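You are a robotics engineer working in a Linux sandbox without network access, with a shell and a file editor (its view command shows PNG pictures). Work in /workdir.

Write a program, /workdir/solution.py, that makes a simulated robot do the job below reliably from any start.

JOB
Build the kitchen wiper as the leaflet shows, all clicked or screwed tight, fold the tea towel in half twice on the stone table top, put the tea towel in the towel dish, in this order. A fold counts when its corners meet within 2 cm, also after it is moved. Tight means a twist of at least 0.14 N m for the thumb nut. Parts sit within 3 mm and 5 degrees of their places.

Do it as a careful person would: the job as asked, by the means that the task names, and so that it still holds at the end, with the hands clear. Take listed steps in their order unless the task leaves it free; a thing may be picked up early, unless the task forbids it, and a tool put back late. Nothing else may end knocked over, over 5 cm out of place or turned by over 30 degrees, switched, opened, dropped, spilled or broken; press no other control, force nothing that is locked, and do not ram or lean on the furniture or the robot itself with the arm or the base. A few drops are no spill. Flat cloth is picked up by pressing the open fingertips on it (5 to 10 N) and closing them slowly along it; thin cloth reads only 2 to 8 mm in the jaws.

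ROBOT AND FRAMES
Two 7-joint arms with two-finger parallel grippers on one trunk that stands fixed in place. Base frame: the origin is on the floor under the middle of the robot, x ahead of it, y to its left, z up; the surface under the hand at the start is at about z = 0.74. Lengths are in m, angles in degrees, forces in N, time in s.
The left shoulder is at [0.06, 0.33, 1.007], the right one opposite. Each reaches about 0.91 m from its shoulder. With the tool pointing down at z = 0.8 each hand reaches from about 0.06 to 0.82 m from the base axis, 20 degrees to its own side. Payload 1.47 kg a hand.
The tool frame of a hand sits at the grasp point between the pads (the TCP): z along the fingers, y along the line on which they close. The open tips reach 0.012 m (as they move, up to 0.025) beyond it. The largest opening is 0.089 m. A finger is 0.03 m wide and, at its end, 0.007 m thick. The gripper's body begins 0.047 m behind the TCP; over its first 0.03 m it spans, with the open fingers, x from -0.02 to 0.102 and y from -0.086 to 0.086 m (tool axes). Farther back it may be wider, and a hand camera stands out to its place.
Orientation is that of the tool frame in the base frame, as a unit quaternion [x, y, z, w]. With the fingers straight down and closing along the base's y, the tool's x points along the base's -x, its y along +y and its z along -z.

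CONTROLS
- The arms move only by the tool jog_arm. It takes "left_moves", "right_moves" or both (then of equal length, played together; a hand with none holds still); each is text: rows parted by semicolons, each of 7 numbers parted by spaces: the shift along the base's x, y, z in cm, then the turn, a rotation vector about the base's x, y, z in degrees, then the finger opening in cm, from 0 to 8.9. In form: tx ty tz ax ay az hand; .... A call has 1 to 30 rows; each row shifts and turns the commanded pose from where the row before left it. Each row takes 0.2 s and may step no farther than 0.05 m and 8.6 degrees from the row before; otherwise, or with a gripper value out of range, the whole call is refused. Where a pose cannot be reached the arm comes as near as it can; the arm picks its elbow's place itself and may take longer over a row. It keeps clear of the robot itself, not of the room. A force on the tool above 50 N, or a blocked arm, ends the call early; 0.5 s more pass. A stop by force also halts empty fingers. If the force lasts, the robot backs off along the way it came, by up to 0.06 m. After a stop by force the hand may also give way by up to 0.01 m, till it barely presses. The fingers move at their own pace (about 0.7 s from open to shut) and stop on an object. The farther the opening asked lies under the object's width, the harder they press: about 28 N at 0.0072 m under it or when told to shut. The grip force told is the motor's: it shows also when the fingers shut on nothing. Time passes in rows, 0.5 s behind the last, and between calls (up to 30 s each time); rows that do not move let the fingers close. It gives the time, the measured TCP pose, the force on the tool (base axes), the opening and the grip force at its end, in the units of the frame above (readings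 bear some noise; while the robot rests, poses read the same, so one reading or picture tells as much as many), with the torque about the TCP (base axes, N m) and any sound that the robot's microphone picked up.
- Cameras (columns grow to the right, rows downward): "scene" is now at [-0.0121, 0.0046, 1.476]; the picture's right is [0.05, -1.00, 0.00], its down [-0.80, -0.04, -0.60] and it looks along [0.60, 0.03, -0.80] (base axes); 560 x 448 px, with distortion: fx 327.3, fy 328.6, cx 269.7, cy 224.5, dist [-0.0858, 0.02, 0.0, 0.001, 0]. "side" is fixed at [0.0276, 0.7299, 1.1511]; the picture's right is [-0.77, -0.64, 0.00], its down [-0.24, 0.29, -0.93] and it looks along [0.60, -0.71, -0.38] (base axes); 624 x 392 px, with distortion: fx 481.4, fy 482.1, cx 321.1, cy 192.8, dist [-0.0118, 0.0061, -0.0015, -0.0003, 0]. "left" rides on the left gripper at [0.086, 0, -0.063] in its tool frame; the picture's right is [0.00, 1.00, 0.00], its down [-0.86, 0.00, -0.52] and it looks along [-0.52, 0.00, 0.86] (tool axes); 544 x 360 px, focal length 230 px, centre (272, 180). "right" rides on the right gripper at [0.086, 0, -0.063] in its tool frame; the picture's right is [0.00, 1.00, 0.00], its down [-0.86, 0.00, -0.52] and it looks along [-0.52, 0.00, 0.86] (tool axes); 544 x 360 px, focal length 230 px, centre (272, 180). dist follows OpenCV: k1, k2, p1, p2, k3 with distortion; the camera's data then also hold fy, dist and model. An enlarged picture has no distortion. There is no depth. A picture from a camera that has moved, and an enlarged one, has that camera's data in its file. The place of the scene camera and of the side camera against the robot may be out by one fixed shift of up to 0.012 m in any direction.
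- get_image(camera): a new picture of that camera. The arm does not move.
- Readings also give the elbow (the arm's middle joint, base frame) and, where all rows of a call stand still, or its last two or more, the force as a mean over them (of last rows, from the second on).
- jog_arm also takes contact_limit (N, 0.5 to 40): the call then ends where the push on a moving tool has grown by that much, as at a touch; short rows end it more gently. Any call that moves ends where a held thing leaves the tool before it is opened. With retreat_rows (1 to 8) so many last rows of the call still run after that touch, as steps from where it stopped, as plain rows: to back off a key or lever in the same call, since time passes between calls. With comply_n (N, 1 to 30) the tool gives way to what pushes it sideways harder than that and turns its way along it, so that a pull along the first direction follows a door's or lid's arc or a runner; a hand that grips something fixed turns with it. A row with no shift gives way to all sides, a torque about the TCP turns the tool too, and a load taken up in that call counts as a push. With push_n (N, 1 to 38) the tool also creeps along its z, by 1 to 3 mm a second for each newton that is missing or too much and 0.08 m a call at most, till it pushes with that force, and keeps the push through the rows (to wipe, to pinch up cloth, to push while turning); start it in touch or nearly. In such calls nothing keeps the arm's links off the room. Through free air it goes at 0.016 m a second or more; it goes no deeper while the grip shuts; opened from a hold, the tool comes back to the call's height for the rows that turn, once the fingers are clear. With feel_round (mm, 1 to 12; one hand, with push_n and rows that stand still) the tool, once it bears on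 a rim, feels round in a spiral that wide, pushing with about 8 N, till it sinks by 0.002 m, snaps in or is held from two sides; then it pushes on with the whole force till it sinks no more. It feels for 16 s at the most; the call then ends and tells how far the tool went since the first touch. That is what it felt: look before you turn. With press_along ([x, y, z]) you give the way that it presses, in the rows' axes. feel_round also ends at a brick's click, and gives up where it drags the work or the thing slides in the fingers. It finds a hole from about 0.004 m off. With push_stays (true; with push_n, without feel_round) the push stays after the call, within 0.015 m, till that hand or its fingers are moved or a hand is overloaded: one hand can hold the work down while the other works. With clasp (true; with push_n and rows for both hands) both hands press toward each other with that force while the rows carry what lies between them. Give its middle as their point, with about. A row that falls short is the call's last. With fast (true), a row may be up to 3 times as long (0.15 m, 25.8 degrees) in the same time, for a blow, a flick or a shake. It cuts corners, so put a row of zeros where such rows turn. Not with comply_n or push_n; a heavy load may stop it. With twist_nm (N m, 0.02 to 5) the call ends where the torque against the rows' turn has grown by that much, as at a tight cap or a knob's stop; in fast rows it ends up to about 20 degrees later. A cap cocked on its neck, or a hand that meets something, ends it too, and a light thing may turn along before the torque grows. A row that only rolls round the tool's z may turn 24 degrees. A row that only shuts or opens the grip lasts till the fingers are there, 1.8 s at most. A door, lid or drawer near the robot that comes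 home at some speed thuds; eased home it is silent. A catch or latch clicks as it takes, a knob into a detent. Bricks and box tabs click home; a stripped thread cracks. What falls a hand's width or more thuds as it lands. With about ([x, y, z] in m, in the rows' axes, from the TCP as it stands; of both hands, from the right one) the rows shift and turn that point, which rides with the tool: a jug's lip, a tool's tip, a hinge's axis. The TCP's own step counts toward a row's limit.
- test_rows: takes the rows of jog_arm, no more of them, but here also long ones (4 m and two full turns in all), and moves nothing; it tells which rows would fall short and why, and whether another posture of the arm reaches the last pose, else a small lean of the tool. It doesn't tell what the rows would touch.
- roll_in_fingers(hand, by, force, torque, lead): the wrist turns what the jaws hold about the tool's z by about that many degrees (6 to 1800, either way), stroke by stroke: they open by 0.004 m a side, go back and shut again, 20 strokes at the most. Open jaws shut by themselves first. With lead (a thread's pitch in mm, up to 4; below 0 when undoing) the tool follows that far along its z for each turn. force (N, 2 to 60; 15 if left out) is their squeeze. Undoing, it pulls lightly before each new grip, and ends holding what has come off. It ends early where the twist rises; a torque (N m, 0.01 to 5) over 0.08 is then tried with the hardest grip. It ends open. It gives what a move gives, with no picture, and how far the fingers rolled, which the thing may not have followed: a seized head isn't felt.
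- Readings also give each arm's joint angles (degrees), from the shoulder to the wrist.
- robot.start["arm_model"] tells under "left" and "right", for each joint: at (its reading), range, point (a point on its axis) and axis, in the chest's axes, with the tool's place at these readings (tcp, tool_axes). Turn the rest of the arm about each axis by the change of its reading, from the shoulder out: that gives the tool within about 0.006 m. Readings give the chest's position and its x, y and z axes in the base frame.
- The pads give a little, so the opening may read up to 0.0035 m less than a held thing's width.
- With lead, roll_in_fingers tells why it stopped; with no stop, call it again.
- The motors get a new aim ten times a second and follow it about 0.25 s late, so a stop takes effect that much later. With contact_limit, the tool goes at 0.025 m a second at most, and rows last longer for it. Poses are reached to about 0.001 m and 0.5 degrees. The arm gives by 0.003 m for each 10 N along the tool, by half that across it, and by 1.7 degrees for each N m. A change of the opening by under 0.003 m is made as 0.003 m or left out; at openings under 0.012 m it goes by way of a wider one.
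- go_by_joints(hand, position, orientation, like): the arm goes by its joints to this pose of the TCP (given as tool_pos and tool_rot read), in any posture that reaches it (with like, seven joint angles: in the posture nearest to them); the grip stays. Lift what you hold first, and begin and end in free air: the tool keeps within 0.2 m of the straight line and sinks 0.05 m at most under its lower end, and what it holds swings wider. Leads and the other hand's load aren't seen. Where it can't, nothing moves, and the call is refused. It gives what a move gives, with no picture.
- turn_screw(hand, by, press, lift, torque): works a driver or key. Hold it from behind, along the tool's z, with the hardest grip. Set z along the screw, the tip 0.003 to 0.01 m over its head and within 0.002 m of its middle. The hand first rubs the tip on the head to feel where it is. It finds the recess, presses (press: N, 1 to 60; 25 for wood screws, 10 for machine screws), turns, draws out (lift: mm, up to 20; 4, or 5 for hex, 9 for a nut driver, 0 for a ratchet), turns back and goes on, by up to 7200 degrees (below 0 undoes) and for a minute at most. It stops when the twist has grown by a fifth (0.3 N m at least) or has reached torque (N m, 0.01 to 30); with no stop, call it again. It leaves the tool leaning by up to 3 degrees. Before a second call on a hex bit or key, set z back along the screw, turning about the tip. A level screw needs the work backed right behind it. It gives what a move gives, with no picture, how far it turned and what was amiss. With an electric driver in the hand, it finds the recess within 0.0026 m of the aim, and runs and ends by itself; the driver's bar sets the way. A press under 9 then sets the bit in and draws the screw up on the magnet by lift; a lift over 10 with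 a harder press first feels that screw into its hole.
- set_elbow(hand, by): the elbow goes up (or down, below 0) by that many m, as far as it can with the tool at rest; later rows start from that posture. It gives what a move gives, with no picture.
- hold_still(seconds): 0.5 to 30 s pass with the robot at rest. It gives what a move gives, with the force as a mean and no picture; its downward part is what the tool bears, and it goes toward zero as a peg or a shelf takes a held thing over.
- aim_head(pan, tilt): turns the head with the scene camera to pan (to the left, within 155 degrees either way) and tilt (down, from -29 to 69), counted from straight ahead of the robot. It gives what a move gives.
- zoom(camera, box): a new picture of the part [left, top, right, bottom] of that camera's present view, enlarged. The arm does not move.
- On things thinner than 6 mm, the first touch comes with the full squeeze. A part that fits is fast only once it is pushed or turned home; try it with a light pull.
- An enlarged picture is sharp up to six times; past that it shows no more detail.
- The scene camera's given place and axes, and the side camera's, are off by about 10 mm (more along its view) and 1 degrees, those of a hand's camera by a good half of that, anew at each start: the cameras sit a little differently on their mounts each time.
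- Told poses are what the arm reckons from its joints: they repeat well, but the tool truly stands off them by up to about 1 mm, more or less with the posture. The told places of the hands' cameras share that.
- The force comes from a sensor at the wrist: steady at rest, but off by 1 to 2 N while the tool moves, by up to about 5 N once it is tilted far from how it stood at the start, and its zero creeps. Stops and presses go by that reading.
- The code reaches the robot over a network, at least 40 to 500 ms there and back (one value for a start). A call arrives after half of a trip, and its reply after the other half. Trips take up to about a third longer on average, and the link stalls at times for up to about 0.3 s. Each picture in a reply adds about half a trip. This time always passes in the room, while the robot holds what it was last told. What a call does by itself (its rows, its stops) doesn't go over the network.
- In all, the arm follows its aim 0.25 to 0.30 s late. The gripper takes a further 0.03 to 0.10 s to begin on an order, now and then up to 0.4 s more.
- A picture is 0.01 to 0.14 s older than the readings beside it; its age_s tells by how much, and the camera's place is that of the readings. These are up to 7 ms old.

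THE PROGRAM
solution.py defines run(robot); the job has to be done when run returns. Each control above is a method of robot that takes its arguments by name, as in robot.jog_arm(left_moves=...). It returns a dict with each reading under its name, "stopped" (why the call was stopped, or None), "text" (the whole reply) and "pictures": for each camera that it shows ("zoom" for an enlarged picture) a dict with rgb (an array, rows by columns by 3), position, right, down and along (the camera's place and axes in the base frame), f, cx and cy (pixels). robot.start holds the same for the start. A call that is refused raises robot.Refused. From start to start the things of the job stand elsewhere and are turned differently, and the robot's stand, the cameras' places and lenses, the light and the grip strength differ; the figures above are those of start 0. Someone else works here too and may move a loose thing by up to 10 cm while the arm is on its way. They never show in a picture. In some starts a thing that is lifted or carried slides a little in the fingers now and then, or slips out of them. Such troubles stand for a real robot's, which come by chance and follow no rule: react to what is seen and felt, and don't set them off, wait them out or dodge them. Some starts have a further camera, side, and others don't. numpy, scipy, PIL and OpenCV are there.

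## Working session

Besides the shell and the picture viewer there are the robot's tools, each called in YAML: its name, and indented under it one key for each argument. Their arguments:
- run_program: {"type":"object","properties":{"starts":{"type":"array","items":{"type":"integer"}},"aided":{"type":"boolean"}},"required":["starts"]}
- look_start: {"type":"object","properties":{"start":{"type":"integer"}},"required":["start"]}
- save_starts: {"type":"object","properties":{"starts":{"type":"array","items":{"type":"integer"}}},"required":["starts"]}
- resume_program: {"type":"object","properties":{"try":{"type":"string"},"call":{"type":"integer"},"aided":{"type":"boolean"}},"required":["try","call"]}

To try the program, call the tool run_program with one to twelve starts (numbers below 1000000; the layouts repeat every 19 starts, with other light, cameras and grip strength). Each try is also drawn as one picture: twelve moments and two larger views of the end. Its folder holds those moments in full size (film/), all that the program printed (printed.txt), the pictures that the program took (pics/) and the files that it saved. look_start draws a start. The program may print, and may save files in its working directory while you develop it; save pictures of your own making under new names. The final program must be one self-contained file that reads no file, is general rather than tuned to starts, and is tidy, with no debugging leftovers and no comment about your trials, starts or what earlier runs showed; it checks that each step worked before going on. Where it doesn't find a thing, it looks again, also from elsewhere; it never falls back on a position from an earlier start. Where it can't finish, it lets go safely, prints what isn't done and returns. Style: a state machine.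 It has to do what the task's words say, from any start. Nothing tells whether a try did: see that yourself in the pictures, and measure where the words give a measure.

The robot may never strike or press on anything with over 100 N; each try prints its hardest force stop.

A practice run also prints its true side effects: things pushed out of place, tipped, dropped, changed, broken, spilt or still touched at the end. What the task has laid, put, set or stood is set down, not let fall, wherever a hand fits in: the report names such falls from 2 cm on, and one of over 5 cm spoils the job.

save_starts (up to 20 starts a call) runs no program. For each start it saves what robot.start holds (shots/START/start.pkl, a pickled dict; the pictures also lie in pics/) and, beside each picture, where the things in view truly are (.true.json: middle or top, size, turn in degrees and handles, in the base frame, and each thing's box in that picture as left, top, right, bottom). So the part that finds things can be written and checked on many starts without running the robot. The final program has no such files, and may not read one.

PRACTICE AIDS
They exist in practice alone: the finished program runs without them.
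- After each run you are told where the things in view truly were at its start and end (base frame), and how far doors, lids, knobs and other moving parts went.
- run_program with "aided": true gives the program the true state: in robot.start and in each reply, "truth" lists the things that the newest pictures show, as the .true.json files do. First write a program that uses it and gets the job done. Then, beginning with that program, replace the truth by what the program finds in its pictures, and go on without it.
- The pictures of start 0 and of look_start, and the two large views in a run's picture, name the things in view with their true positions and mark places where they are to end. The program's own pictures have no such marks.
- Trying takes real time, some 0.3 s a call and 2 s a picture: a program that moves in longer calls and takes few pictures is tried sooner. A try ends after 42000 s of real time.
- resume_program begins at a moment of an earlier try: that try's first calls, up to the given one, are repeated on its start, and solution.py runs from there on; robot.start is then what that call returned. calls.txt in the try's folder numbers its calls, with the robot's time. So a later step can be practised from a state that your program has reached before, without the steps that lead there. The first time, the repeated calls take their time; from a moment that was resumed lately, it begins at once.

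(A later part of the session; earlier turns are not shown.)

```bash
cd /workdir/dev; sed -n 1,120p p3_parts.py; cat p8_survey.py
```

```text
# ---------------------------------------------------------------- the wiper's parts
# All parts have z = 0 at their underside. In the head's frame x runs along the head and y
# towards the end of the handle. Lengths in this section are in mm.

STUDS, PEGS = (-24, 24), (-108, -68, 68, 108)
PAD_PEGS, EYE = (102, 138), 186


def rounded_section(y, half_width, bottom, top, radius):
    """A cross-section of the handle, with rounded corners."""
    return np.array([[side * (half_width - radius + radius * math.cos(angle)), y,
                      level + way * radius * math.sin(angle)]
                     for side in (-1, 1) for way, level in ((-1, bottom + radius), (1, top - radius))
                     for angle in np.radians([0, 30, 60, 90])]) * MM


def stud(x, bottom):
    return turned([(2.9, bottom), (2.9, 32.5), (1.8, 34)], x, count=12)


def peg(x, bottom):
    return turned([(3, bottom), (3, 25), (2.2, 25.8)], x, count=12)


HEAD_PLATE = np.vstack([block((-120, 120), (-15, 15), (1, 6)), block((-119, 119), (-14, 14), (0, 7))])
SEATED_BAR = np.vstack([block((-120, 120), (-14.5,), (11, 19)), block((-120, 120), (14.5,), (18, 19))])
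STRIP_LIP = block((-120.5, 120.5), (15, 20), (0, 11))
HANDLE_SOLIDS = [
    np.vstack([block((-36.9, 36.9), (-14.5, 14.3), (19.3, 24)), block((-11, 11), (44.8,), (19.3, 24))]),
    np.vstack([rounded_section(y, 10.6, 8.5, 24, 1.5) for y in (36.8, 68)]),
    np.vstack([rounded_section(y, half, 0, 24, 5.5)
               for y, half in ((62, 11.2), (100, 16.9), (140.5, 16.9), (171.6, 13.6))]),
    turned([(16, 0), (16, 15.6)], 0, EYE)]


@dataclass(frozen=True, eq=False)
class Kind:
    """A kind of part: how it looks, where its body is, and how it is gripped."""

    name: str
    count: int
    shape: Shape
    body: list
    colour: str
    height: float
    grip_width: float
    grip_point: tuple = (0, 0)
    grip_floor: float = 0.8
    grip_offsets: tuple = (0, -9, 9)
    long_axis: float = None
    grip_yaw: float = 0
    reversible: bool = False
    shaded_shape: Shape = None

    @property
    def close_shape(self):
        """Its look on the work, in the shade of the hand."""
        return self.shaded_shape or self.shape

    @property
    def is_round(self):
        return self.long_axis is None

    def tops(self):
        """Points that cover the top of each of its solids."""
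        points = []
        for solid in self.body:
            outline = solid[hull_order(solid[:, :2] / MM), :2]
            grid = np.stack(np.meshgrid(*(np.linspace(low, high, math.ceil((high - low) / 0.003) + 1)
                                          for low, high in zip(outline.min(axis=0), outline.max(axis=0)))), axis=-1)
            grid = np.vstack([outline, grid.reshape(-1, 2)])
            grid = grid[inside_convex(outline / MM, grid / MM, 0.1)]
            points.append(np.c_[grid, np.full(len(grid), solid[:, 2].max())])
        return np.vstack(points)


def round_kind(name, count, profile, mixes, colour, shape=None, **grip):
    solid = turned(profile)
    radii, heights = zip(*profile)
    return Kind(name, count, shape or Shape([solid], mixes), [solid], colour, max(heights),
                2 * max(radii), **grip)


ALONG_BAR = (0, -35, 35, -70, 70)
HEAD = Kind("wiper head", 1,
            Shape([HEAD_PLATE] + [peg(x, 7) for x in PEGS], (RED,), blinds=[stud(x, 7) for x in STUDS],
                  details=[Shape([stud(x, 7) for x in STUDS], (STEEL,))]),
            [HEAD_PLATE] + [stud(x, 7) for x in STUDS] + [peg(x, 7) for x in PEGS],
            "red", 7, 53.8, grip_floor=12, long_axis=0, grip_yaw=90, reversible=True)
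STRIP = Kind("rubber strip", 1,
             Shape([block((-120.5, 120.5), (-28, 17), (4,))], (BLUE,),
                   [ring(3.65, 4, x) for x in STUDS + PEGS], [STRIP_LIP]),
             [block((-120.5, 120.5), (-28, 20), (0, 4)), STRIP_LIP],
             "blue", 4, 4, grip_point=(0, 18), grip_floor=5, grip_offsets=ALONG_BAR, long_axis=0)
BAR = Kind("clamp bar", 1,
           Shape([block((-120, 120), (-14.5, 14.5), (0, 8))], (RED,),
                 [ring(3.6, 8, x) for x in STUDS + PEGS]),
           [block((-120, 120), (-14.5, 14.5), (0, 8))], "red", 8, 29, grip_offsets=ALONG_BAR,
           long_axis=0, reversible=True)
HANDLE = Kind("wiper handle", 1,
              Shape(HANDLE_SOLIDS, (RED,), [ring(3.7, 24, x) for x in STUDS] + [ring(7.9, 15.5, 0, EYE)]),
              HANDLE_SOLIDS, "red", 20, 34, grip_point=(0, 120), grip_floor=4, long_axis=90, grip_yaw=90)
BUTTON = round_kind("black button", 4, [(7.9, 0), (7.9, 8.8), (6, 10.8)], (DARK,), "black", grip_floor=2)
NUT = round_kind("thumb nut", 2, [(10.65, 0), (10.65, 12)], (YELLOW,), "yellow",
                 shaded_shape=Shape([turned([(10.65, 0), (10.65, 12)])], (YELLOW, STEEL, DARK)))
PAD = round_kind("grip pad", 2, [(12.5, 0), (12.5, 8), (10.7, 9.8)], ((-2, 0, 2), DARK), "blue")
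EYELET_SOLIDS = [turned([(7, 0), (7.6, 0.8), (7.6, 10)]), turned([(10.8, 10), (10.8, 17.4), (10.2, 18)])]
EYELET = round_kind("hanging eyelet", 1, [(10.8, 0), (10.8, 18)], (), "white", grip_floor=11.5,
                    shape=Shape([ring(10.75, 17.6)], (BRIGHT,), [ring(4.4, 17)]),
                    shaded_shape=Shape(EYELET_SOLIDS, (BRIGHT, DARK, STEEL)))
DISH_SOLID = np.vstack([ring(radius, z, x, y, 24) for x, y in itertools.product((-57, 57), (-20, 20))
                        for radius, z in ((77, 33), (77, 30), (63, 0))])
DISH = Kind("towel dish", 1, Shape([DISH_SOLID], (DARK,), play=1.5 * MM),
            [DISH_SOLID, block((-160, 160), (-35, 35), (28, 36))], "black", 33, 194, long_axis=0, reversible=True)
KINDS = (HEAD, STRIP, BAR, HANDLE, BUTTON, NUT, PAD, EYELET)




# ---------------------------------------------------------------- looking over the table

FORWARD = lean_towards(0, 20)
LEFT_LOOKOUTS = [tool_frame([0.36, 0.08, 1.08], 0), tool_frame([0.60, 0.10, 1.08], 130, FORWARD),
                 tool_frame([0.64, 0.33, 1.08], 215, FORWARD), tool_frame([0.36, 0.42, 1.08], -20)]
RIGHT_LOOKOUTS = [tool_frame([0.38, -0.42, 1.08], 20), tool_frame([0.62, -0.25, 1.08], 180, FORWARD / 2),
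                  tool_frame([0.52, -0.06, 1.0], 110)]


class Surveyor:
    """Finds out where everything lies, and how the hand cameras sit."""

    def __init__(self, hands):
        self.hands, self.bench = hands, hands.bench
        self.left, self.right = hands.body.arms

    def sightings(self, views, kinds, blinds, freedom=ON_TABLE):
        low = (self.bench.front or PARTS_LOW[0], PARTS_LOW[1])
        return [(part, view.pixel_size(part.middle)) for view in views
                for part in find_parts(view, kinds, low, TABLE_HIGH, blinds, freedom)]

    def first_look(self):
        """Work out the left camera's mount, the leaflet's place and the table's edge."""
        bench, eye = self.bench, self.hands.eyes[self.left]
        self.right.take_posture(PARKING["right"])
        self.left.take_posture(LEFT_LOOKOUTS[0])
        views = self.hands.tour(self.left, LEFT_LOOKOUTS)
        rough = merged(self.sightings(views, (HANDLE, BAR, HEAD), (), (30, 30, 15, 0, 0, 20)))
        rough = [Part(part.kind, Frame.level(at_height(part.frame.pos, TABLE_Z), part.frame.yaw)) for part in rough]
        eye.error = mount_error(rough, views)
        views = eye.corrected(views)
        bench.leaflet = Leaflet.find(views)
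        bench.front = table_edge(views, (TABLE_LOW[0], -0.6), (0.56, 0.5), 0, 1) + 0.01
        self.find_parts(views, 0)
        used = bench.obstacles()[:, 1].max()
        bench.left_end = max(used, table_edge(views, (bench.front, used + 0.01), (bench.front + 0.32, 0.9), 1, -1) - 0.05)
        log("survey", eye.error.pos * 1000, rotation_vector(eye.error.axes))
        long_parts = [part for part in bench.things if not part.kind.is_round]
        near = min((part for part in long_parts if part.kind is not STRIP), key=lambda part: abs(distance(part.middle, self.left.shoulder) - 0.45))
        close = []
        for roll in (300, 220, 140, 60):
            pose = tool_frame(at_height(near.middle, 0.85), self.left.azimuth(near.middle) + roll)
            self.hands.go(self.left, bench.leaflet.kept_away(self.left, pose))
            close.append(eye.look(near.frame.world(near.kind.shape.points), 0.01))
        eye.error = mount_error(long_parts, views + close * 2)
        log("close", eye.error.pos * 1000, rotation_vector(eye.error.axes))
        views = eye.corrected(views)
        for part in long_parts:
            part.frame = fit_shape(part.kind.shape, part.frame, views, blinds=bench.blinds)[0]
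        eye = self.hands.eyes[self.right]
        right_views = self.hands.tour(self.right, RIGHT_LOOKOUTS)
        eye.error = mount_error(long_parts, right_views, measured=True)
        log("right", eye.error.pos * 1000, rotation_vector(eye.error.axes))
        right_views = eye.corrected(right_views)
        bench.towel = carved(right_views, towel_mask, (0.005, 0.02, 0.035, 0.05), bench)
        bench.dish = find_dish(right_views, bench)

    def look_again(self, step):
        """Find the work and the parts that are left anew; the right hand looks too if one is missing."""
        views = self.hands.tour(self.left, LEFT_LOOKOUTS)
        self.find_parts(views, step)
        if len(self.bench.parts) < len(SEATS) - step:
            self.find_parts(views + self.hands.tour(self.right, RIGHT_LOOKOUTS), step)

    def find_parts(self, views, step):
        bench = self.bench
        for kind in WORK_KINDS[step:step + 2]:
            works = merged(self.sightings(views, [kind], bench.blinds), 0.8 if kind is HEAD else 0.6)
            if works:
                break
        else:
            raise Lost(f"the {WORK_KINDS[step].name} was not found")
        bench.work = Part(WORK_KINDS[step], works[0].frame)
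        needed = [seat.kind for seat in SEATS[step:]]
        parts = merged(self.sightings(views, set(needed), bench.blinds + works[0].solids * (kind is not HEAD)))
        bench.parts = [part for kind in KINDS
                       for part in [part for part in parts if part.kind is kind][:needed.count(kind)]]
```

```bash
cd /workdir/dev; cat p6_wiper.py
```

```text
# ---------------------------------------------------------------- building the wiper

HEAD_ROOMS = [block((-127, 127), (-34, 26), (0,)), block((-22, 22), (-34, 36), (0,))]
WIPER_ROOMS = HEAD_ROOMS + [block((-36, 36), (0, 210), (0,))]
WORK_POINTS = np.array([(-108, 0, 0), (108, 0, 0), (0, EYE, 0)]) * MM
SNAP_KINDS, PRESSES = (BUTTON, PAD, EYELET), (14, 22, 30, 38)
ASIDE = 0.36
SNUG, TIGHT = 0.08, 0.19
STROKE_END, NUT_OPENING = ROLL_MARGIN + 10, 0.030


def intrudes(points, places, yaw, rooms):
    """For each place, whether one of the points lies in the rooms of a thing put there."""
    axes = turn_z(yaw)[:2, :2]
    local = (points[:, :2] @ axes)[None] - (places[:, :2] @ axes)[:, None]
    return np.any([np.all((local > room[0, :2]) & (local < room[-1, :2]), axis=2).any(axis=1) for room in rooms], axis=0)


def room_round(kind, margin):
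    low, high = kind.tops.min(axis=0) - margin, kind.tops.max(axis=0) + margin
    return block((low[0], high[0]), (low[1], high[1]), (0,)) / MM


def thinned(points, step=0.008):
    return points[np.unique((points[:, :2] / step).round(), axis=0, return_index=True)[1]]


class Builder:
    """Knows how each step of the leaflet is done. The left hand builds; the right one may fetch."""

    def __init__(self, hands):
        self.hands, self.bench = hands, hands.bench
        self.arm = hands.body.left
        self.step = 0
        self.site = None

    @property
    def seat(self):
        return SEATS[self.step]

    @property
    def snapped(self):
        return any("snap" in sound or "click" in sound for sound in self.hands.body.sounds)

    def places(self):
        grid = np.meshgrid(np.arange(self.bench.front, 0.76, 0.015), np.arange(-0.2, self.bench.left_end, 0.015), TABLE_Z)
        return np.stack(grid, axis=-1).reshape(-1, 3)

    def has_room(self, places, yaw, rooms, obstacles):
        """For each place, whether the rooms lie on the table, short of the leaflet and of the obstacles."""
        corners = places[:, None] + np.vstack(rooms) @ turn_z(yaw).T
        fits = ((corners[..., 0] > self.bench.front + 0.005) & (corners[..., 1] < self.bench.left_end)
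                & (self.bench.leaflet.foot.local(corners)[..., 0] < -0.04)).all(axis=1)
        fits[fits] = ~intrudes(thinned(obstacles), places[fits], yaw, rooms)
        return fits

    def reach_cost(self, points):
        reach = np.hypot(*np.moveaxis(points - self.arm.shoulder, -1, 0)[:2])
        return (np.maximum(reach - 0.58, 0) / 0.1) ** 2 + (np.maximum(0.33 - reach, 0) / 0.07) ** 2 \
            + 100 * ((reach > 0.69) | (reach < 0.25))

    def site_cost(self, places, yaw, whole, ignored):
        """How much trouble it is to build at each place, up to the buttons or the whole wiper."""
        rooms = [room + 0.003 * np.sign(room) for room in (WIPER_ROOMS if whole else HEAD_ROOMS)]
        cost = 100.0 * ~self.has_room(places, yaw, rooms, np.vstack([self.bench.towel, self.bench.dish.tops]))
        cost += self.reach_cost(places[:, None] + WORK_POINTS[:2 + whole] @ turn_z(yaw).T).max(axis=1)
        for part in self.bench.parts:
            if part.kind is not ignored:
                own = rooms if part.kind in (NUT, PAD, EYELET) else rooms[:len(HEAD_ROOMS)]
                cost += (1 if part.kind.is_round else 8) * intrudes(thinned(part.tops, 0.004), places, yaw, own)
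        azimuths = np.degrees(np.arctan2(*(places - self.arm.shoulder)[:, 1::-1].T))
        return cost + whole * np.maximum(abs(wrap(yaw + 90 - azimuths)) - 130, 0) / 20

    def choose_site(self):
        """The place for the coming steps that is easy to reach and needs the fewest things moved."""
        here, options = self.bench.work.frame, []
        choices = [(here.pos[None], here.yaw + turn, True) for turn in ((0, 180) if self.step == 0 else (0,))]
        near = self.places()[self.reach_cost(self.places()) < 1]
        for places, yaw, stays in choices + [(near, yaw, False) for yaw in range(0, 360, 15)]:
            ignored = self.seat.kind if stays else None
            cost = self.site_cost(places, yaw, True, ignored)
            if self.step < HANDLE_STEP:
                cost = np.minimum(cost, self.site_cost(places, yaw, False, ignored) + 1.2)
            if not stays:
                cost += 1 + np.hypot(*(places - here.pos)[:, :2].T) + abs(wrap(yaw - here.yaw, 360 if self.step else 180)) / 360
            options.append((cost.min(), Frame.level(places[np.argmin(cost)], yaw)))
        cost, self.site = min(options, key=lambda option: option[0])
        log("site", round(cost, 2), self.site.pos, round(self.site.yaw), "from", here.pos, round(here.yaw))
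        if cost > 50:
            raise Setback("there is no room to build the wiper")

    @property
    def rooms(self):
        return HEAD_ROOMS if self.step < HANDLE_STEP else WIPER_ROOMS

    def fetching_grasp(self, part):
        """The best grasp by either hand; a leaning hand reaches farther."""
        for awkward in (False, True):
            grasps = [grasp for arm in self.hands.body.arms for grasp in self.hands.grasps(part, arm, awkward)]
            if grasps:
                return min(grasps, key=lambda grasp: grasp.cost + 5 * (grasp.arm is not self.arm))
        raise Setback(f"no hand can get at the {part.kind.name}")

    def free_spot(self, grasp):
        """A place near the held part, off the building site, where the left hand can grip it well."""
        part = grasp.part
        rooms = [room_round(part.kind, 0.028 if part.kind.is_round else 0.012)]
        site = self.site.world([point for room in (WIPER_ROOMS if part.kind in (NUT, PAD, EYELET) else HEAD_ROOMS) for point in
                                itertools.product(*(np.arange(low, high + 1e-6, 0.012) for low, high in zip(room[0], room[-1])))])
        obstacles, options = np.vstack([self.bench.obstacles(part, sheet=False), site]), []
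        start = grasp.frame.yaw
        for turn in range(-180, 180, 15):
            places = self.places()
            places = places[self.has_room(places, start + turn, rooms, obstacles)]
            for place in places[np.argsort(np.hypot(*(places - part.frame.pos)[:, :2].T))][::3]:
                spot = Part(part.kind, Frame.level(place, start + turn))
                radial = not part.kind.is_round and abs(wrap(
                    spot.frame.yaw + part.kind.grip_yaw - self.arm.azimuth(spot.middle), 180)) < 40
                cost = distance(spot.middle, part.middle) / 0.1 + abs(turn) / 90 + self.reach_cost(spot.middle)
                if cost < 50 and not radial and can_take(grasp.arm, grasp.tool_for(spot.frame)):
                    options.append((cost, spot.frame))
        for _, frame in sorted(options, key=lambda option: option[0]):
            if hand_gaps(grasp.tool_for(frame), grasp.opening, self.bench.obstacles(part)).min() > 4 * MM:
                return frame
        raise Setback(f"there is no free spot for the {part.kind.name}")

    def in_the_way(self, frame):
        return [part for part in self.bench.parts if intrudes(part.tops, frame.pos[None], frame.yaw, self.rooms)[0]]

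    def site_frames(self):
        """The frames that the work may have on its site; the bare head is the same either way round."""
        return [self.site @ Frame.level([0, 0, 0], turn) for turn in ((0, 180) if self.step == 0 else (0,))]

    def move_work(self):
        """Put the work on its site, or halfway where the wrist cannot turn it that far."""
        self.hands.pick(self.bench.work, self.fetching_grasp)
        grasp = self.hands.load
        goals = [frame for frame in self.site_frames() if can_take(grasp.arm, grasp.tool_for(frame))]
        goal = min(goals, key=lambda frame: abs(grasp.arm.roll(grasp.tool_for(frame)) - grasp.arm.roll(grasp.tool)), default=None)
        self.hands.put_down(goal or self.free_spot(grasp))

    def set_aside(self):
        """Put the finished wiper where it leaves the most room for the towel."""
        self.hands.pick(self.bench.work, self.fetching_grasp)
        grasp, options = self.hands.load, []
        obstacles = self.bench.obstacles(grasp.part, sheet=False)
        for yaw in range(0, 360, 15):
            places = self.places()
            for place in places[self.has_room(places, yaw, WIPER_ROOMS, obstacles)]:
                frame = Frame.level(place, yaw)
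                tool = grasp.tool_for(frame)
                if can_take(grasp.arm, tool, 0.03) and self.reach_cost(tool.pos) < 1:
                    turn = abs(grasp.arm.roll(tool) - grasp.arm.roll(grasp.tool))
                    options.append((min(frame.world(np.vstack(WIPER_ROOMS))[:, 1].min(), ASIDE) - turn / 4000, frame))
        self.hands.put_down(max(options, key=lambda option: option[0], default=(0, grasp.part.frame))[1])

    def work_is_on_site(self):
        work = self.bench.work
        for frame in self.site_frames():
            if distance(work.frame.pos, frame.pos) < 0.006 and abs(wrap(work.frame.yaw - frame.yaw)) < 3:
                work.frame = Frame.level(work.frame.pos, work.frame.yaw + self.site.yaw - frame.yaw)
                return True
        return False

    def seat_frames(self, grasp, margin=8.0):
        """The frames that the part may have on its seat and that the hand can give it, best first."""
        obstacles = self.bench.leaflet.sheet(60, 45)
        frames = [frame for frame in self.seat.frames(self.bench.work.frame)
                  if can_take(self.arm, grasp.tool_for(frame))
                  and abs(self.arm.roll(grasp.tool_for(frame)) - 180) < 180 - ROLL_MARGIN - margin
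                  and hand_gaps(grasp.tool_for(frame), grasp.opening, obstacles).min() > 0.008]
        return sorted(frames, key=lambda frame: abs(self.arm.roll(grasp.tool_for(frame)) - 180))

    def fitting_grasps(self, part):
        """The grasps with which the left hand can put the part on its seat, best first."""
        grasps = [replace(grasp, fits=True) for grasp in self.hands.grasps(part, self.arm) if self.seat_frames(grasp)]
        return sorted(grasps, key=lambda grasp: grasp.cost + abs(
            self.arm.roll(grasp.tool_for(self.seat_frames(grasp)[0])) - self.arm.roll(grasp.tool)) / 60)

    def best_grasp(self, part):
        return (self.fitting_grasps(part) or [self.fetching_grasp(part)])[0]

    def next_part(self):
        parts = [part for part in self.bench.parts if part.kind is self.seat.kind]
        if not parts:
            raise Lost(f"a {self.seat.kind.name} is missing")
        return min(parts, key=lambda part: distance(part.middle, self.bench.work.middle) + (not self.fitting_grasps(part)))

    def bring(self):
        """Measure the work from beside the held part; returns the part's frame on its seat."""
        hands, work, grasp = self.hands, self.bench.work, self.hands.load
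        above = (self.seat.entry + 12) * MM
        for _ in range(3):
            before = work.frame
            hands.carry(self.seat_frame(grasp).raised(above).shifted(before.axes @ self.seat.aside * MM))
            hands.look_at(self.arm, work, bearer_shape(self.step), Part(grasp.part.kind, grasp.frame).solids)
            if distance(before.pos, work.frame.pos) < 0.008:
                break
        if any(self.seat.aside):
            hands.carry(self.seat_frame(grasp).raised(above))
        hands.measure_hold()
        return self.seat_frame(grasp)

    def seat_frame(self, grasp):
        frames = self.seat_frames(grasp, 0.0)
        if not frames:
            raise Setback(f"the hand cannot bring the {grasp.part.kind.name} to its place")
        return frames[0]

    def insert(self, frame):
        """Lower the held part onto its pegs; returns whether it went on."""
        arm, seat = self.arm, self.seat
        seated = self.hands.load.tool_for(frame)
        self.hands.move_load(arm.path([seated.raised((seat.entry + 10) * MM)]))
        self.hands.body.sounds.clear()
        arm.come_down_to(seated.raised((seat.entry + 3) * MM))
        log("  off", (arm.pose.pos - seated.pos) * 1000, rotation_vector(arm.pose.axes @ seated.axes.T))
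        bottom = Frame(at_height(arm.aim.pos, seated.pos[2] - MM), arm.aim.axes)
        for _ in range(3):
            touch = arm.lower(bottom, 5, 0.002) - MM
            log("  left", (arm.pose.pos - seated.pos) * 1000)
            if seat.kind in SNAP_KINDS or touch > seat.rest * MM:
                arm.push(10)
                log("  pushed", (arm.pose.pos - seated.pos) * 1000)
            left = arm.pose.pos[2] - seated.pos[2]
            if left < seat.rest * MM or touch - left < 4 * MM:
                break
        if not grips(arm, seat.kind):
            raise Lost(f"the {seat.kind.name} slipped out of the fingers")
        return left < seat.rest * MM

    def over_top(self, height):
        """The pose with shut fingertips this high over the top of the seated part."""
        top = self.bench.work.frame.world((np.add(self.seat.place, self.seat.press_at) + self.seat.kind.height * UP) * MM)
        return tool_frame(top + (tip_length(0.0) + height) * UP, yaw_and_lean(self.arm.aim)[0])

    def feel_top(self):
        """Touch the part's top with shut fingers; returns how much too high it stands."""
        arm = self.arm
        arm.reach(self.over_top(0.014))
        arm.stay(opening=0.0)
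        excess = arm.lower(self.over_top(-0.003), 4, 0.003) - 0.003
        log("  top", excess * 1000)
        return excess

    def press_home(self):
        """Press on the part's top, harder and harder, until it snaps in; returns whether it is home."""
        arm = self.arm
        self.feel_top()
        for before, force in zip((0, *PRESSES), PRESSES):
            arm.push(force, before)
            if self.snapped:
                break
        excess = arm.pose.pos[2] - self.over_top(0).pos[2]
        log("  pressed", force, self.snapped, excess * 1000)
        arm.back_off(0.03)
        return self.snapped or abs(excess + 0.8 * MM) < 0.6 * MM

    def stroke(self, angle, rate, push, twist):
        """Turn the nut, pressing so that the work cannot turn along; returns whether it got stuck."""
        arm = self.arm
        arm.stay(opening=0.0)
        if not grips(arm, NUT):
            raise Lost("the thumb nut is not between the fingers")
        unloaded = arm.aim.pos
        arm.move(arm.aim.shifted(arm.drawn_in(push) - GIVE * push * UP))
        stopped = arm.spin(min(angle, arm.roll(arm.aim) - STROKE_END), rate, twist_nm=twist)["stopped"]
        plate = self.seat.frames(self.bench.work.frame)[0].pos[2]
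        scraping = arm.pose.pos[2] - tip_length(arm.width) < plate + 0.7 * MM
        arm.move(Frame(unloaded, arm.aim.axes))
        arm.stay(opening=NUT_OPENING)
        return "torque" in (stopped or "") and not scraping

    def screw_down(self):
        """Run the nut down its stud in long strokes, then tighten it slowly."""
        arm, place = self.arm, self.seat.frames(self.bench.work.frame)[0].pos
        grip = place + (tip_length(NUT.grip_width * MM) + 0.0065) * UP
        if self.hands.load:
            self.hands.load = None
            self.stroke(360, 23, 11, SNUG)
        else:
            arm.reach(tool_frame(grip + 0.025 * UP, yaw_and_lean(arm.aim)[0]), opening=NUT_OPENING)
            if arm.lower(tool_frame(grip, yaw_and_lean(arm.aim)[0]), 4) > 2 * MM:
                raise Lost("the fingers met something on their way to the thumb nut")
        snug, slow_strokes = False, 0
        for _ in range(18):
            arm.move(tool_frame(grip, yaw_and_lean(arm.aim)[0]))
            arm.spin(min(0.0, arm.roll(arm.aim) - (STROKE_END + 45 if snug else 360 - STROKE_END)))
            if not snug:
                snug = self.stroke(360, 23, 11, SNUG)
            elif self.stroke(40, 2.5, 16, TIGHT):
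                return
            else:
                slow_strokes += 1
                snug = slow_strokes % 2 == 1
        raise Setback("the thumb nut does not get tight")

    def go_to_seat(self):
        """Bring the empty hand over the place of this step."""
        seat = self.seat
        for frame in seat.frames(self.bench.work.frame):
            point = frame.world(np.array([*seat.kind.grip_point, 0]) * MM)
            tool = tool_frame(at_height(point, TRAVEL_Z), frame.yaw + seat.kind.grip_yaw)
            for pose in (tool, tool @ Frame.level([0, 0, 0], 180)):
                if can_take(self.arm, pose) and hand_gaps(pose, WIDE_OPEN, self.bench.obstacles()).min() > 0.005:
                    return self.hands.go(self.arm, pose, 0.04)
        raise Setback("the hand cannot get over the work")

    def sits_on_work(self):
        """Whether the part of this step is seen on the work, which is measured anew for that."""
        work, kind = self.bench.work, self.seat.kind
        seen = Part(work.kind if kind.is_round else WORK_KINDS[self.step + 1], work.frame)
        self.hands.look_at(self.arm, seen, bearer_shape(self.step) if kind.is_round else seen.kind.shape)
        work.frame = seen.frame
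        if not kind.is_round:
            return True
        place = self.seat.frames(work.frame)[0]
        view = self.hands.eyes[self.arm].look(place.world(kind.close_shape.points), 0.012)
        frame = follow_shape(kind.close_shape, place, view, (0.3, 0.3, 3, 0, 0, 0))
        return frame is not None and distance(frame.pos, place.pos) < 3 * MM

    def advance(self):
        """Go on to the next step. Pressing and screwing may have shifted the work, so it is measured after them."""
        work, site, was_round = self.bench.work, self.site, self.seat.kind.is_round
        self.step, self.site = self.step + 1, None
        work.kind = WORK_KINDS[self.step]
        if was_round:
            self.hands.look_at(self.arm, work, bearer_shape(self.step - 1))
        if site and distance(work.frame.pos, site.pos) < 0.02 and self.step != HANDLE_STEP:
            self.site = work.frame

    def part_is_unaccounted_for(self):
        """Whether the table holds one part fewer of this step's kind than the steps left need."""
        if self.step == len(SEATS):
            return False
        kind, place = self.seat.kind, self.seat.frames(self.bench.work.frame)[0]
        self.bench.parts = [part for part in self.bench.parts
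                            if part.kind is not kind or distance(part.frame.pos, place.pos) > 0.006]
        return sum(part.kind is kind for part in self.bench.parts) < sum(seat.kind is kind for seat in SEATS[self.step:])
```

```bash
cd /workdir/runs; grep -l "slipped\|sit well" 06[3-9]*/log.txt; for f in $(grep -l "slipped out" 06[3-9]*/log.txt); do echo == $f; grep -n -B9 "SETBACK.*slipped out" $f | head -12 | cut -c1-210; done
```

```text
063_start1/log.txt
067_start10/log.txt
067_start33/log.txt
067_start5/log.txt
067_start9/log.txt
069_start66/log.txt
069_start69/log.txt
069_start71/log.txt
069_start72/log.txt
== 067_start10/log.txt
96-  follow 1.0 1 1.0 [0.1976 0.1513 0.    ] [0. 0. 0.]
97-62 t120.6 jog_ l 1  [0.6667 0.0279 0.8029] y71.8 l0.4 F [0.  0.3 0.2] Tz 0.0 g 0.042 0.1 J9/30 
98-63 t122.9 jog_ l 8 {'contact_limit': 5} [0.6665 0.0275 0.7657] y71.8 l0.5 F [0.1 0.  0.3] Tz 0.0 g 0.042 0.1 J10/29 
99-64 t124.2 jog_ l 1  [0.6667 0.0278 0.7658] y71.6 l0.1 F [0.  0.3 0.5] Tz -0.02 g 0.0288 20.5 J9/29 
100-65 t125.2 jog_ l 2  [0.6666 0.0277 0.7741] y71.6 l0.1 F [ 0.   0.3 -0.7] Tz -0.01 g 0.0288 20.3 J9/29 
101-66 zoom left [0, 0, 543, 360]
102-  follow 1.0 1 1.0 [-0.3173  0.0007  0.5868] [-0.1 -0.   0. ]
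103-STATE fit_part 1 
104-67 t130.1 jog_ l 19  [0.559  0.1029 0.8119] y94.5 l0.4 F [0.2 0.3 0.2] Tz -0.01 g 0.0152 0.2 J-4/31 stopped in row 19 (left hand): the held thing left the tool; the commanded pose is now the measured one
105:SETBACK the clamp bar slipped out of the fingers
== 067_start33/log.txt
111-  follow 1.0 1 1.0 [-0.1206 -0.0929  0.    ] [0. 0. 0.]
112-72 t136.3 jog_ l 1  [0.7227 0.1928 0.803 ] y-90.1 l0.2 F [ 0.  -0.6  0.3] Tz -0.01 g 0.042 0.1 J0/19 
113-73 t138.5 jog_ l 8 {'contact_limit': 5} [0.7228 0.1928 0.7656] y-90.1 l0.2 F [-0.2 -0.3 -0.2] Tz 0.0 g 0.042 0.0 J1/18 
114-74 t140.0 jog_ l 1  [0.7226 0.1929 0.7653] y-90.1 l0.3 F [-0.1 -0.5  0. ] Tz 0.0 g 0.0289 21.8 J1/18 
115-75 t141.1 jog_ l 2  [0.7223 0.1929 0.773 ] y-90.1 l0.3 F [-0.2 -0.4 -0.5] Tz 0.0 g 0.0289 21.8 J1/18 
116-76 zoom left [0, 0, 544, 360]
117-  follow 1.0 1 1.0 [-0.1828 -0.3242  0.5161] [-0.1 -0.  -0.1]
118-STATE fit_part 1 
119-77 t143.8 jog_ l 27  [0.6018 0.2768 0.797 ] y-89.0 l0.2 F [-0.3 -0.5  0.2] Tz -0.01 g 0.02 0.1 J-14/21 stopped in row 10 (left hand): the held thing left the tool; the commanded pose is now the measured one
120:SETBACK the clamp bar slipped out of the fingers
== 067_start5/log.txt
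170-106 t179.5 jog_ l 17  [0.6955 0.1044 0.8122] y-110.0 l0.3 F [ 0.4 -0.3  0.1] Tz 0.0 g 0.0289 0.0 J-132/127 
171-107 zoom left [221, 154, 320, 220]
172-  follow 0.99 1 0.99 [-0.6182  0.7409  0.    ] [0.  0.  0.4]
173-108 t180.7 jog_ l 1  [0.695  0.1043 0.8035] y-110.0 l0.3 F [ 0.1 -0.2 -0.2] Tz -0.01 g 0.0289 0.0 J-132/127 
174-109 t183.0 jog_ l 8 {'contact_limit': 5} [0.695  0.1054 0.7669] y-110.0 l0.3 F [ 0.4 -0.2  0.4] Tz -0.01 g 0.0289 0.1 J-132/128 
175-110 t184.7 jog_ l 1  [0.6948 0.1053 0.7673] y-110.0 l0.2 F [ 0.1 -0.2 -0.3] Tz 0.0 g 0.0156 19.3 J-132/129 
176-111 t185.7 jog_ l 2  [0.6945 0.1057 0.7753] y-110.0 l0.2 F [ 0.1 -0.3  0. ] Tz -0.01 g 0.0156 19.1 J-132/129 
177-STATE fit_part 3 
178-112 t189.5 jog_ l 23  [0.4724 0.07   0.7935] y-155.2 l0.2 F [ 0.2  0.1 -0.1] Tz -0.01 g 0.0082 0.9 J-93/123 stopped in row 16 (left hand): the held thing left the tool; the commanded pose is now the measure
179:SETBACK the black button slipped out of the fingers
== 069_start66/log.txt
113-  follow 0.97 1 0.97 [1.2258 3.1228 0.    ] [ 0.   0.  -0.2]
114-73 t141.8 jog_ r 1  [ 0.7643 -0.1137  0.8041] y-158.0 l5.0 F [ 0.2  0.  -0.3] Tz 0.01 g 0.0423 0.0 J13/10 
115-74 t144.9 jog_ r 8 {'contact_limit': 5} [ 0.7639 -0.1138  0.7662] y-158.0 l5.0 F [ 0.1 -0.1  0.2] Tz 0.01 g 0.0423 0.1 J13/10 
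116-75 t145.9 jog_ r 1  [ 0.7638 -0.1138  0.7663] y-158.0 l5.0 F [ 0.  -0.1  0.2] Tz 0.01 g 0.0288 25.2 J13/10 
117-76 t147.1 jog_ r 2  [ 0.7638 -0.1134  0.7745] y-158.0 l5.0 F [ 0.1 -0.1 -0.3] Tz 0.0 g 0.0288 24.4 J13/10 
118-77 zoom right [0, 0, 544, 360]
119-  follow 1.0 1 1.0 [-0.9119 -0.0868 -1.3198] [-0.   0.3 -0.1]
120-STATE lay_part_down 1 
121-78 t150.7 jog_ r 23  [ 0.6663 -0.1315  0.8106] y-158.0 l5.3 F [0.3 0.  0.4] Tz -0.01 g 0.0207 0.0 J9/12 stopped in row 9 (right hand): the held thing left the tool; the commanded pose is now the measured on
122:SETBACK the clamp bar slipped out of the fingers
== 069_start71/log.txt
424-287 t485.1 jog_ l 20  [0.6301 0.1971 0.8104] y159.9 l0.0 F [ 0.2 -0.4 -0.5] Tz 0.01 g 0.034 0.0 J1/14 
425-288 zoom left [213, 159, 319, 230]
426-  follow 1.0 1 1.0 [ 0.9127 -0.0089  0.    ] [0.  0.  2.4]
427-289 t486.6 jog_ l 1  [0.6296 0.1975 0.8018] y159.9 l0.1 F [ 0.3 -0.2 -0.4] Tz 0.01 g 0.034 0.1 J1/14 
428-290 t488.9 jog_ l 8 {'contact_limit': 5} [0.6294 0.1978 0.7652] y159.9 l0.1 F [ 0.5 -0.2 -0.3] Tz 0.01 g 0.034 0.1 J2/13 
429-291 t490.0 jog_ l 1  [0.6294 0.1978 0.7654] y159.9 l0.1 F [ 0.4 -0.5 -0.1] Tz 0.02 g 0.022 22.6 J2/13 
430-292 t491.2 jog_ l 2  [0.6292 0.1981 0.7733] y159.9 l0.1 F [ 0.4 -0.3 -0.7] Tz 0.0 g 0.022 23.2 J2/13 
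431-STATE fit_part 8 
432-293 t494.4 jog_ l 21  [0.5002 0.3376 0.7941] y178.2 l0.3 F [ 0.  -0.4 -0.5] Tz 0.02 g 0.0128 0.0 J-10/9 stopped in row 13 (left hand): the held thing left the tool; the commanded pose is now the measured on
433:SETBACK the thumb nut slipped out of the fingers
== 069_start72/log.txt
446-304 t459.9 jog_ l 12  [0.612  0.487  0.8111] y-140.1 l0.3 F [-0.3 -0.3  0.2] Tz -0.01 g 0.0339 0.0 J2/-21 
447-305 zoom left [218, 157, 327, 230]
448-  follow 1.0 1 1.0 [-0.5145 -1.7424  0.    ] [ 0.   0.  -2.6]
449-306 t461.1 jog_ l 1  [0.6113 0.4841 0.8032] y-140.1 l0.2 F [ 0.2  0.  -0.2] Tz -0.03 g 0.0339 0.0 J3/-21 
450-307 t463.3 jog_ l 8 {'contact_limit': 5} [0.6111 0.4842 0.7665] y-140.0 l0.2 F [ 0.1  0.  -0.3] Tz -0.02 g 0.0339 0.0 J2/-19 
451-308 t464.8 jog_ l 1  [0.611  0.4841 0.7665] y-140.0 l0.2 F [ 0.   0.1 -0.4] Tz -0.01 g 0.0213 26.9 J2/-19 
452-309 t465.8 jog_ l 2  [0.6109 0.484  0.7742] y-140.1 l0.2 F [ 0.   0.  -0.4] Tz -0.02 g 0.0213 27.6 J2/-20 
453-STATE fit_part 8 
454-310 t467.7 jog_ l 28  [0.5763 0.4325 0.7774] y-144.8 l0.2 F [0.6 0.  1.7] Tz -0.04 g 0.0135 0.2 J7/-19 stopped in row 7 (left hand): the held thing left the tool; the commanded pose is now the measured one
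455:SETBACK the thumb nut slipped out of the fingers
```

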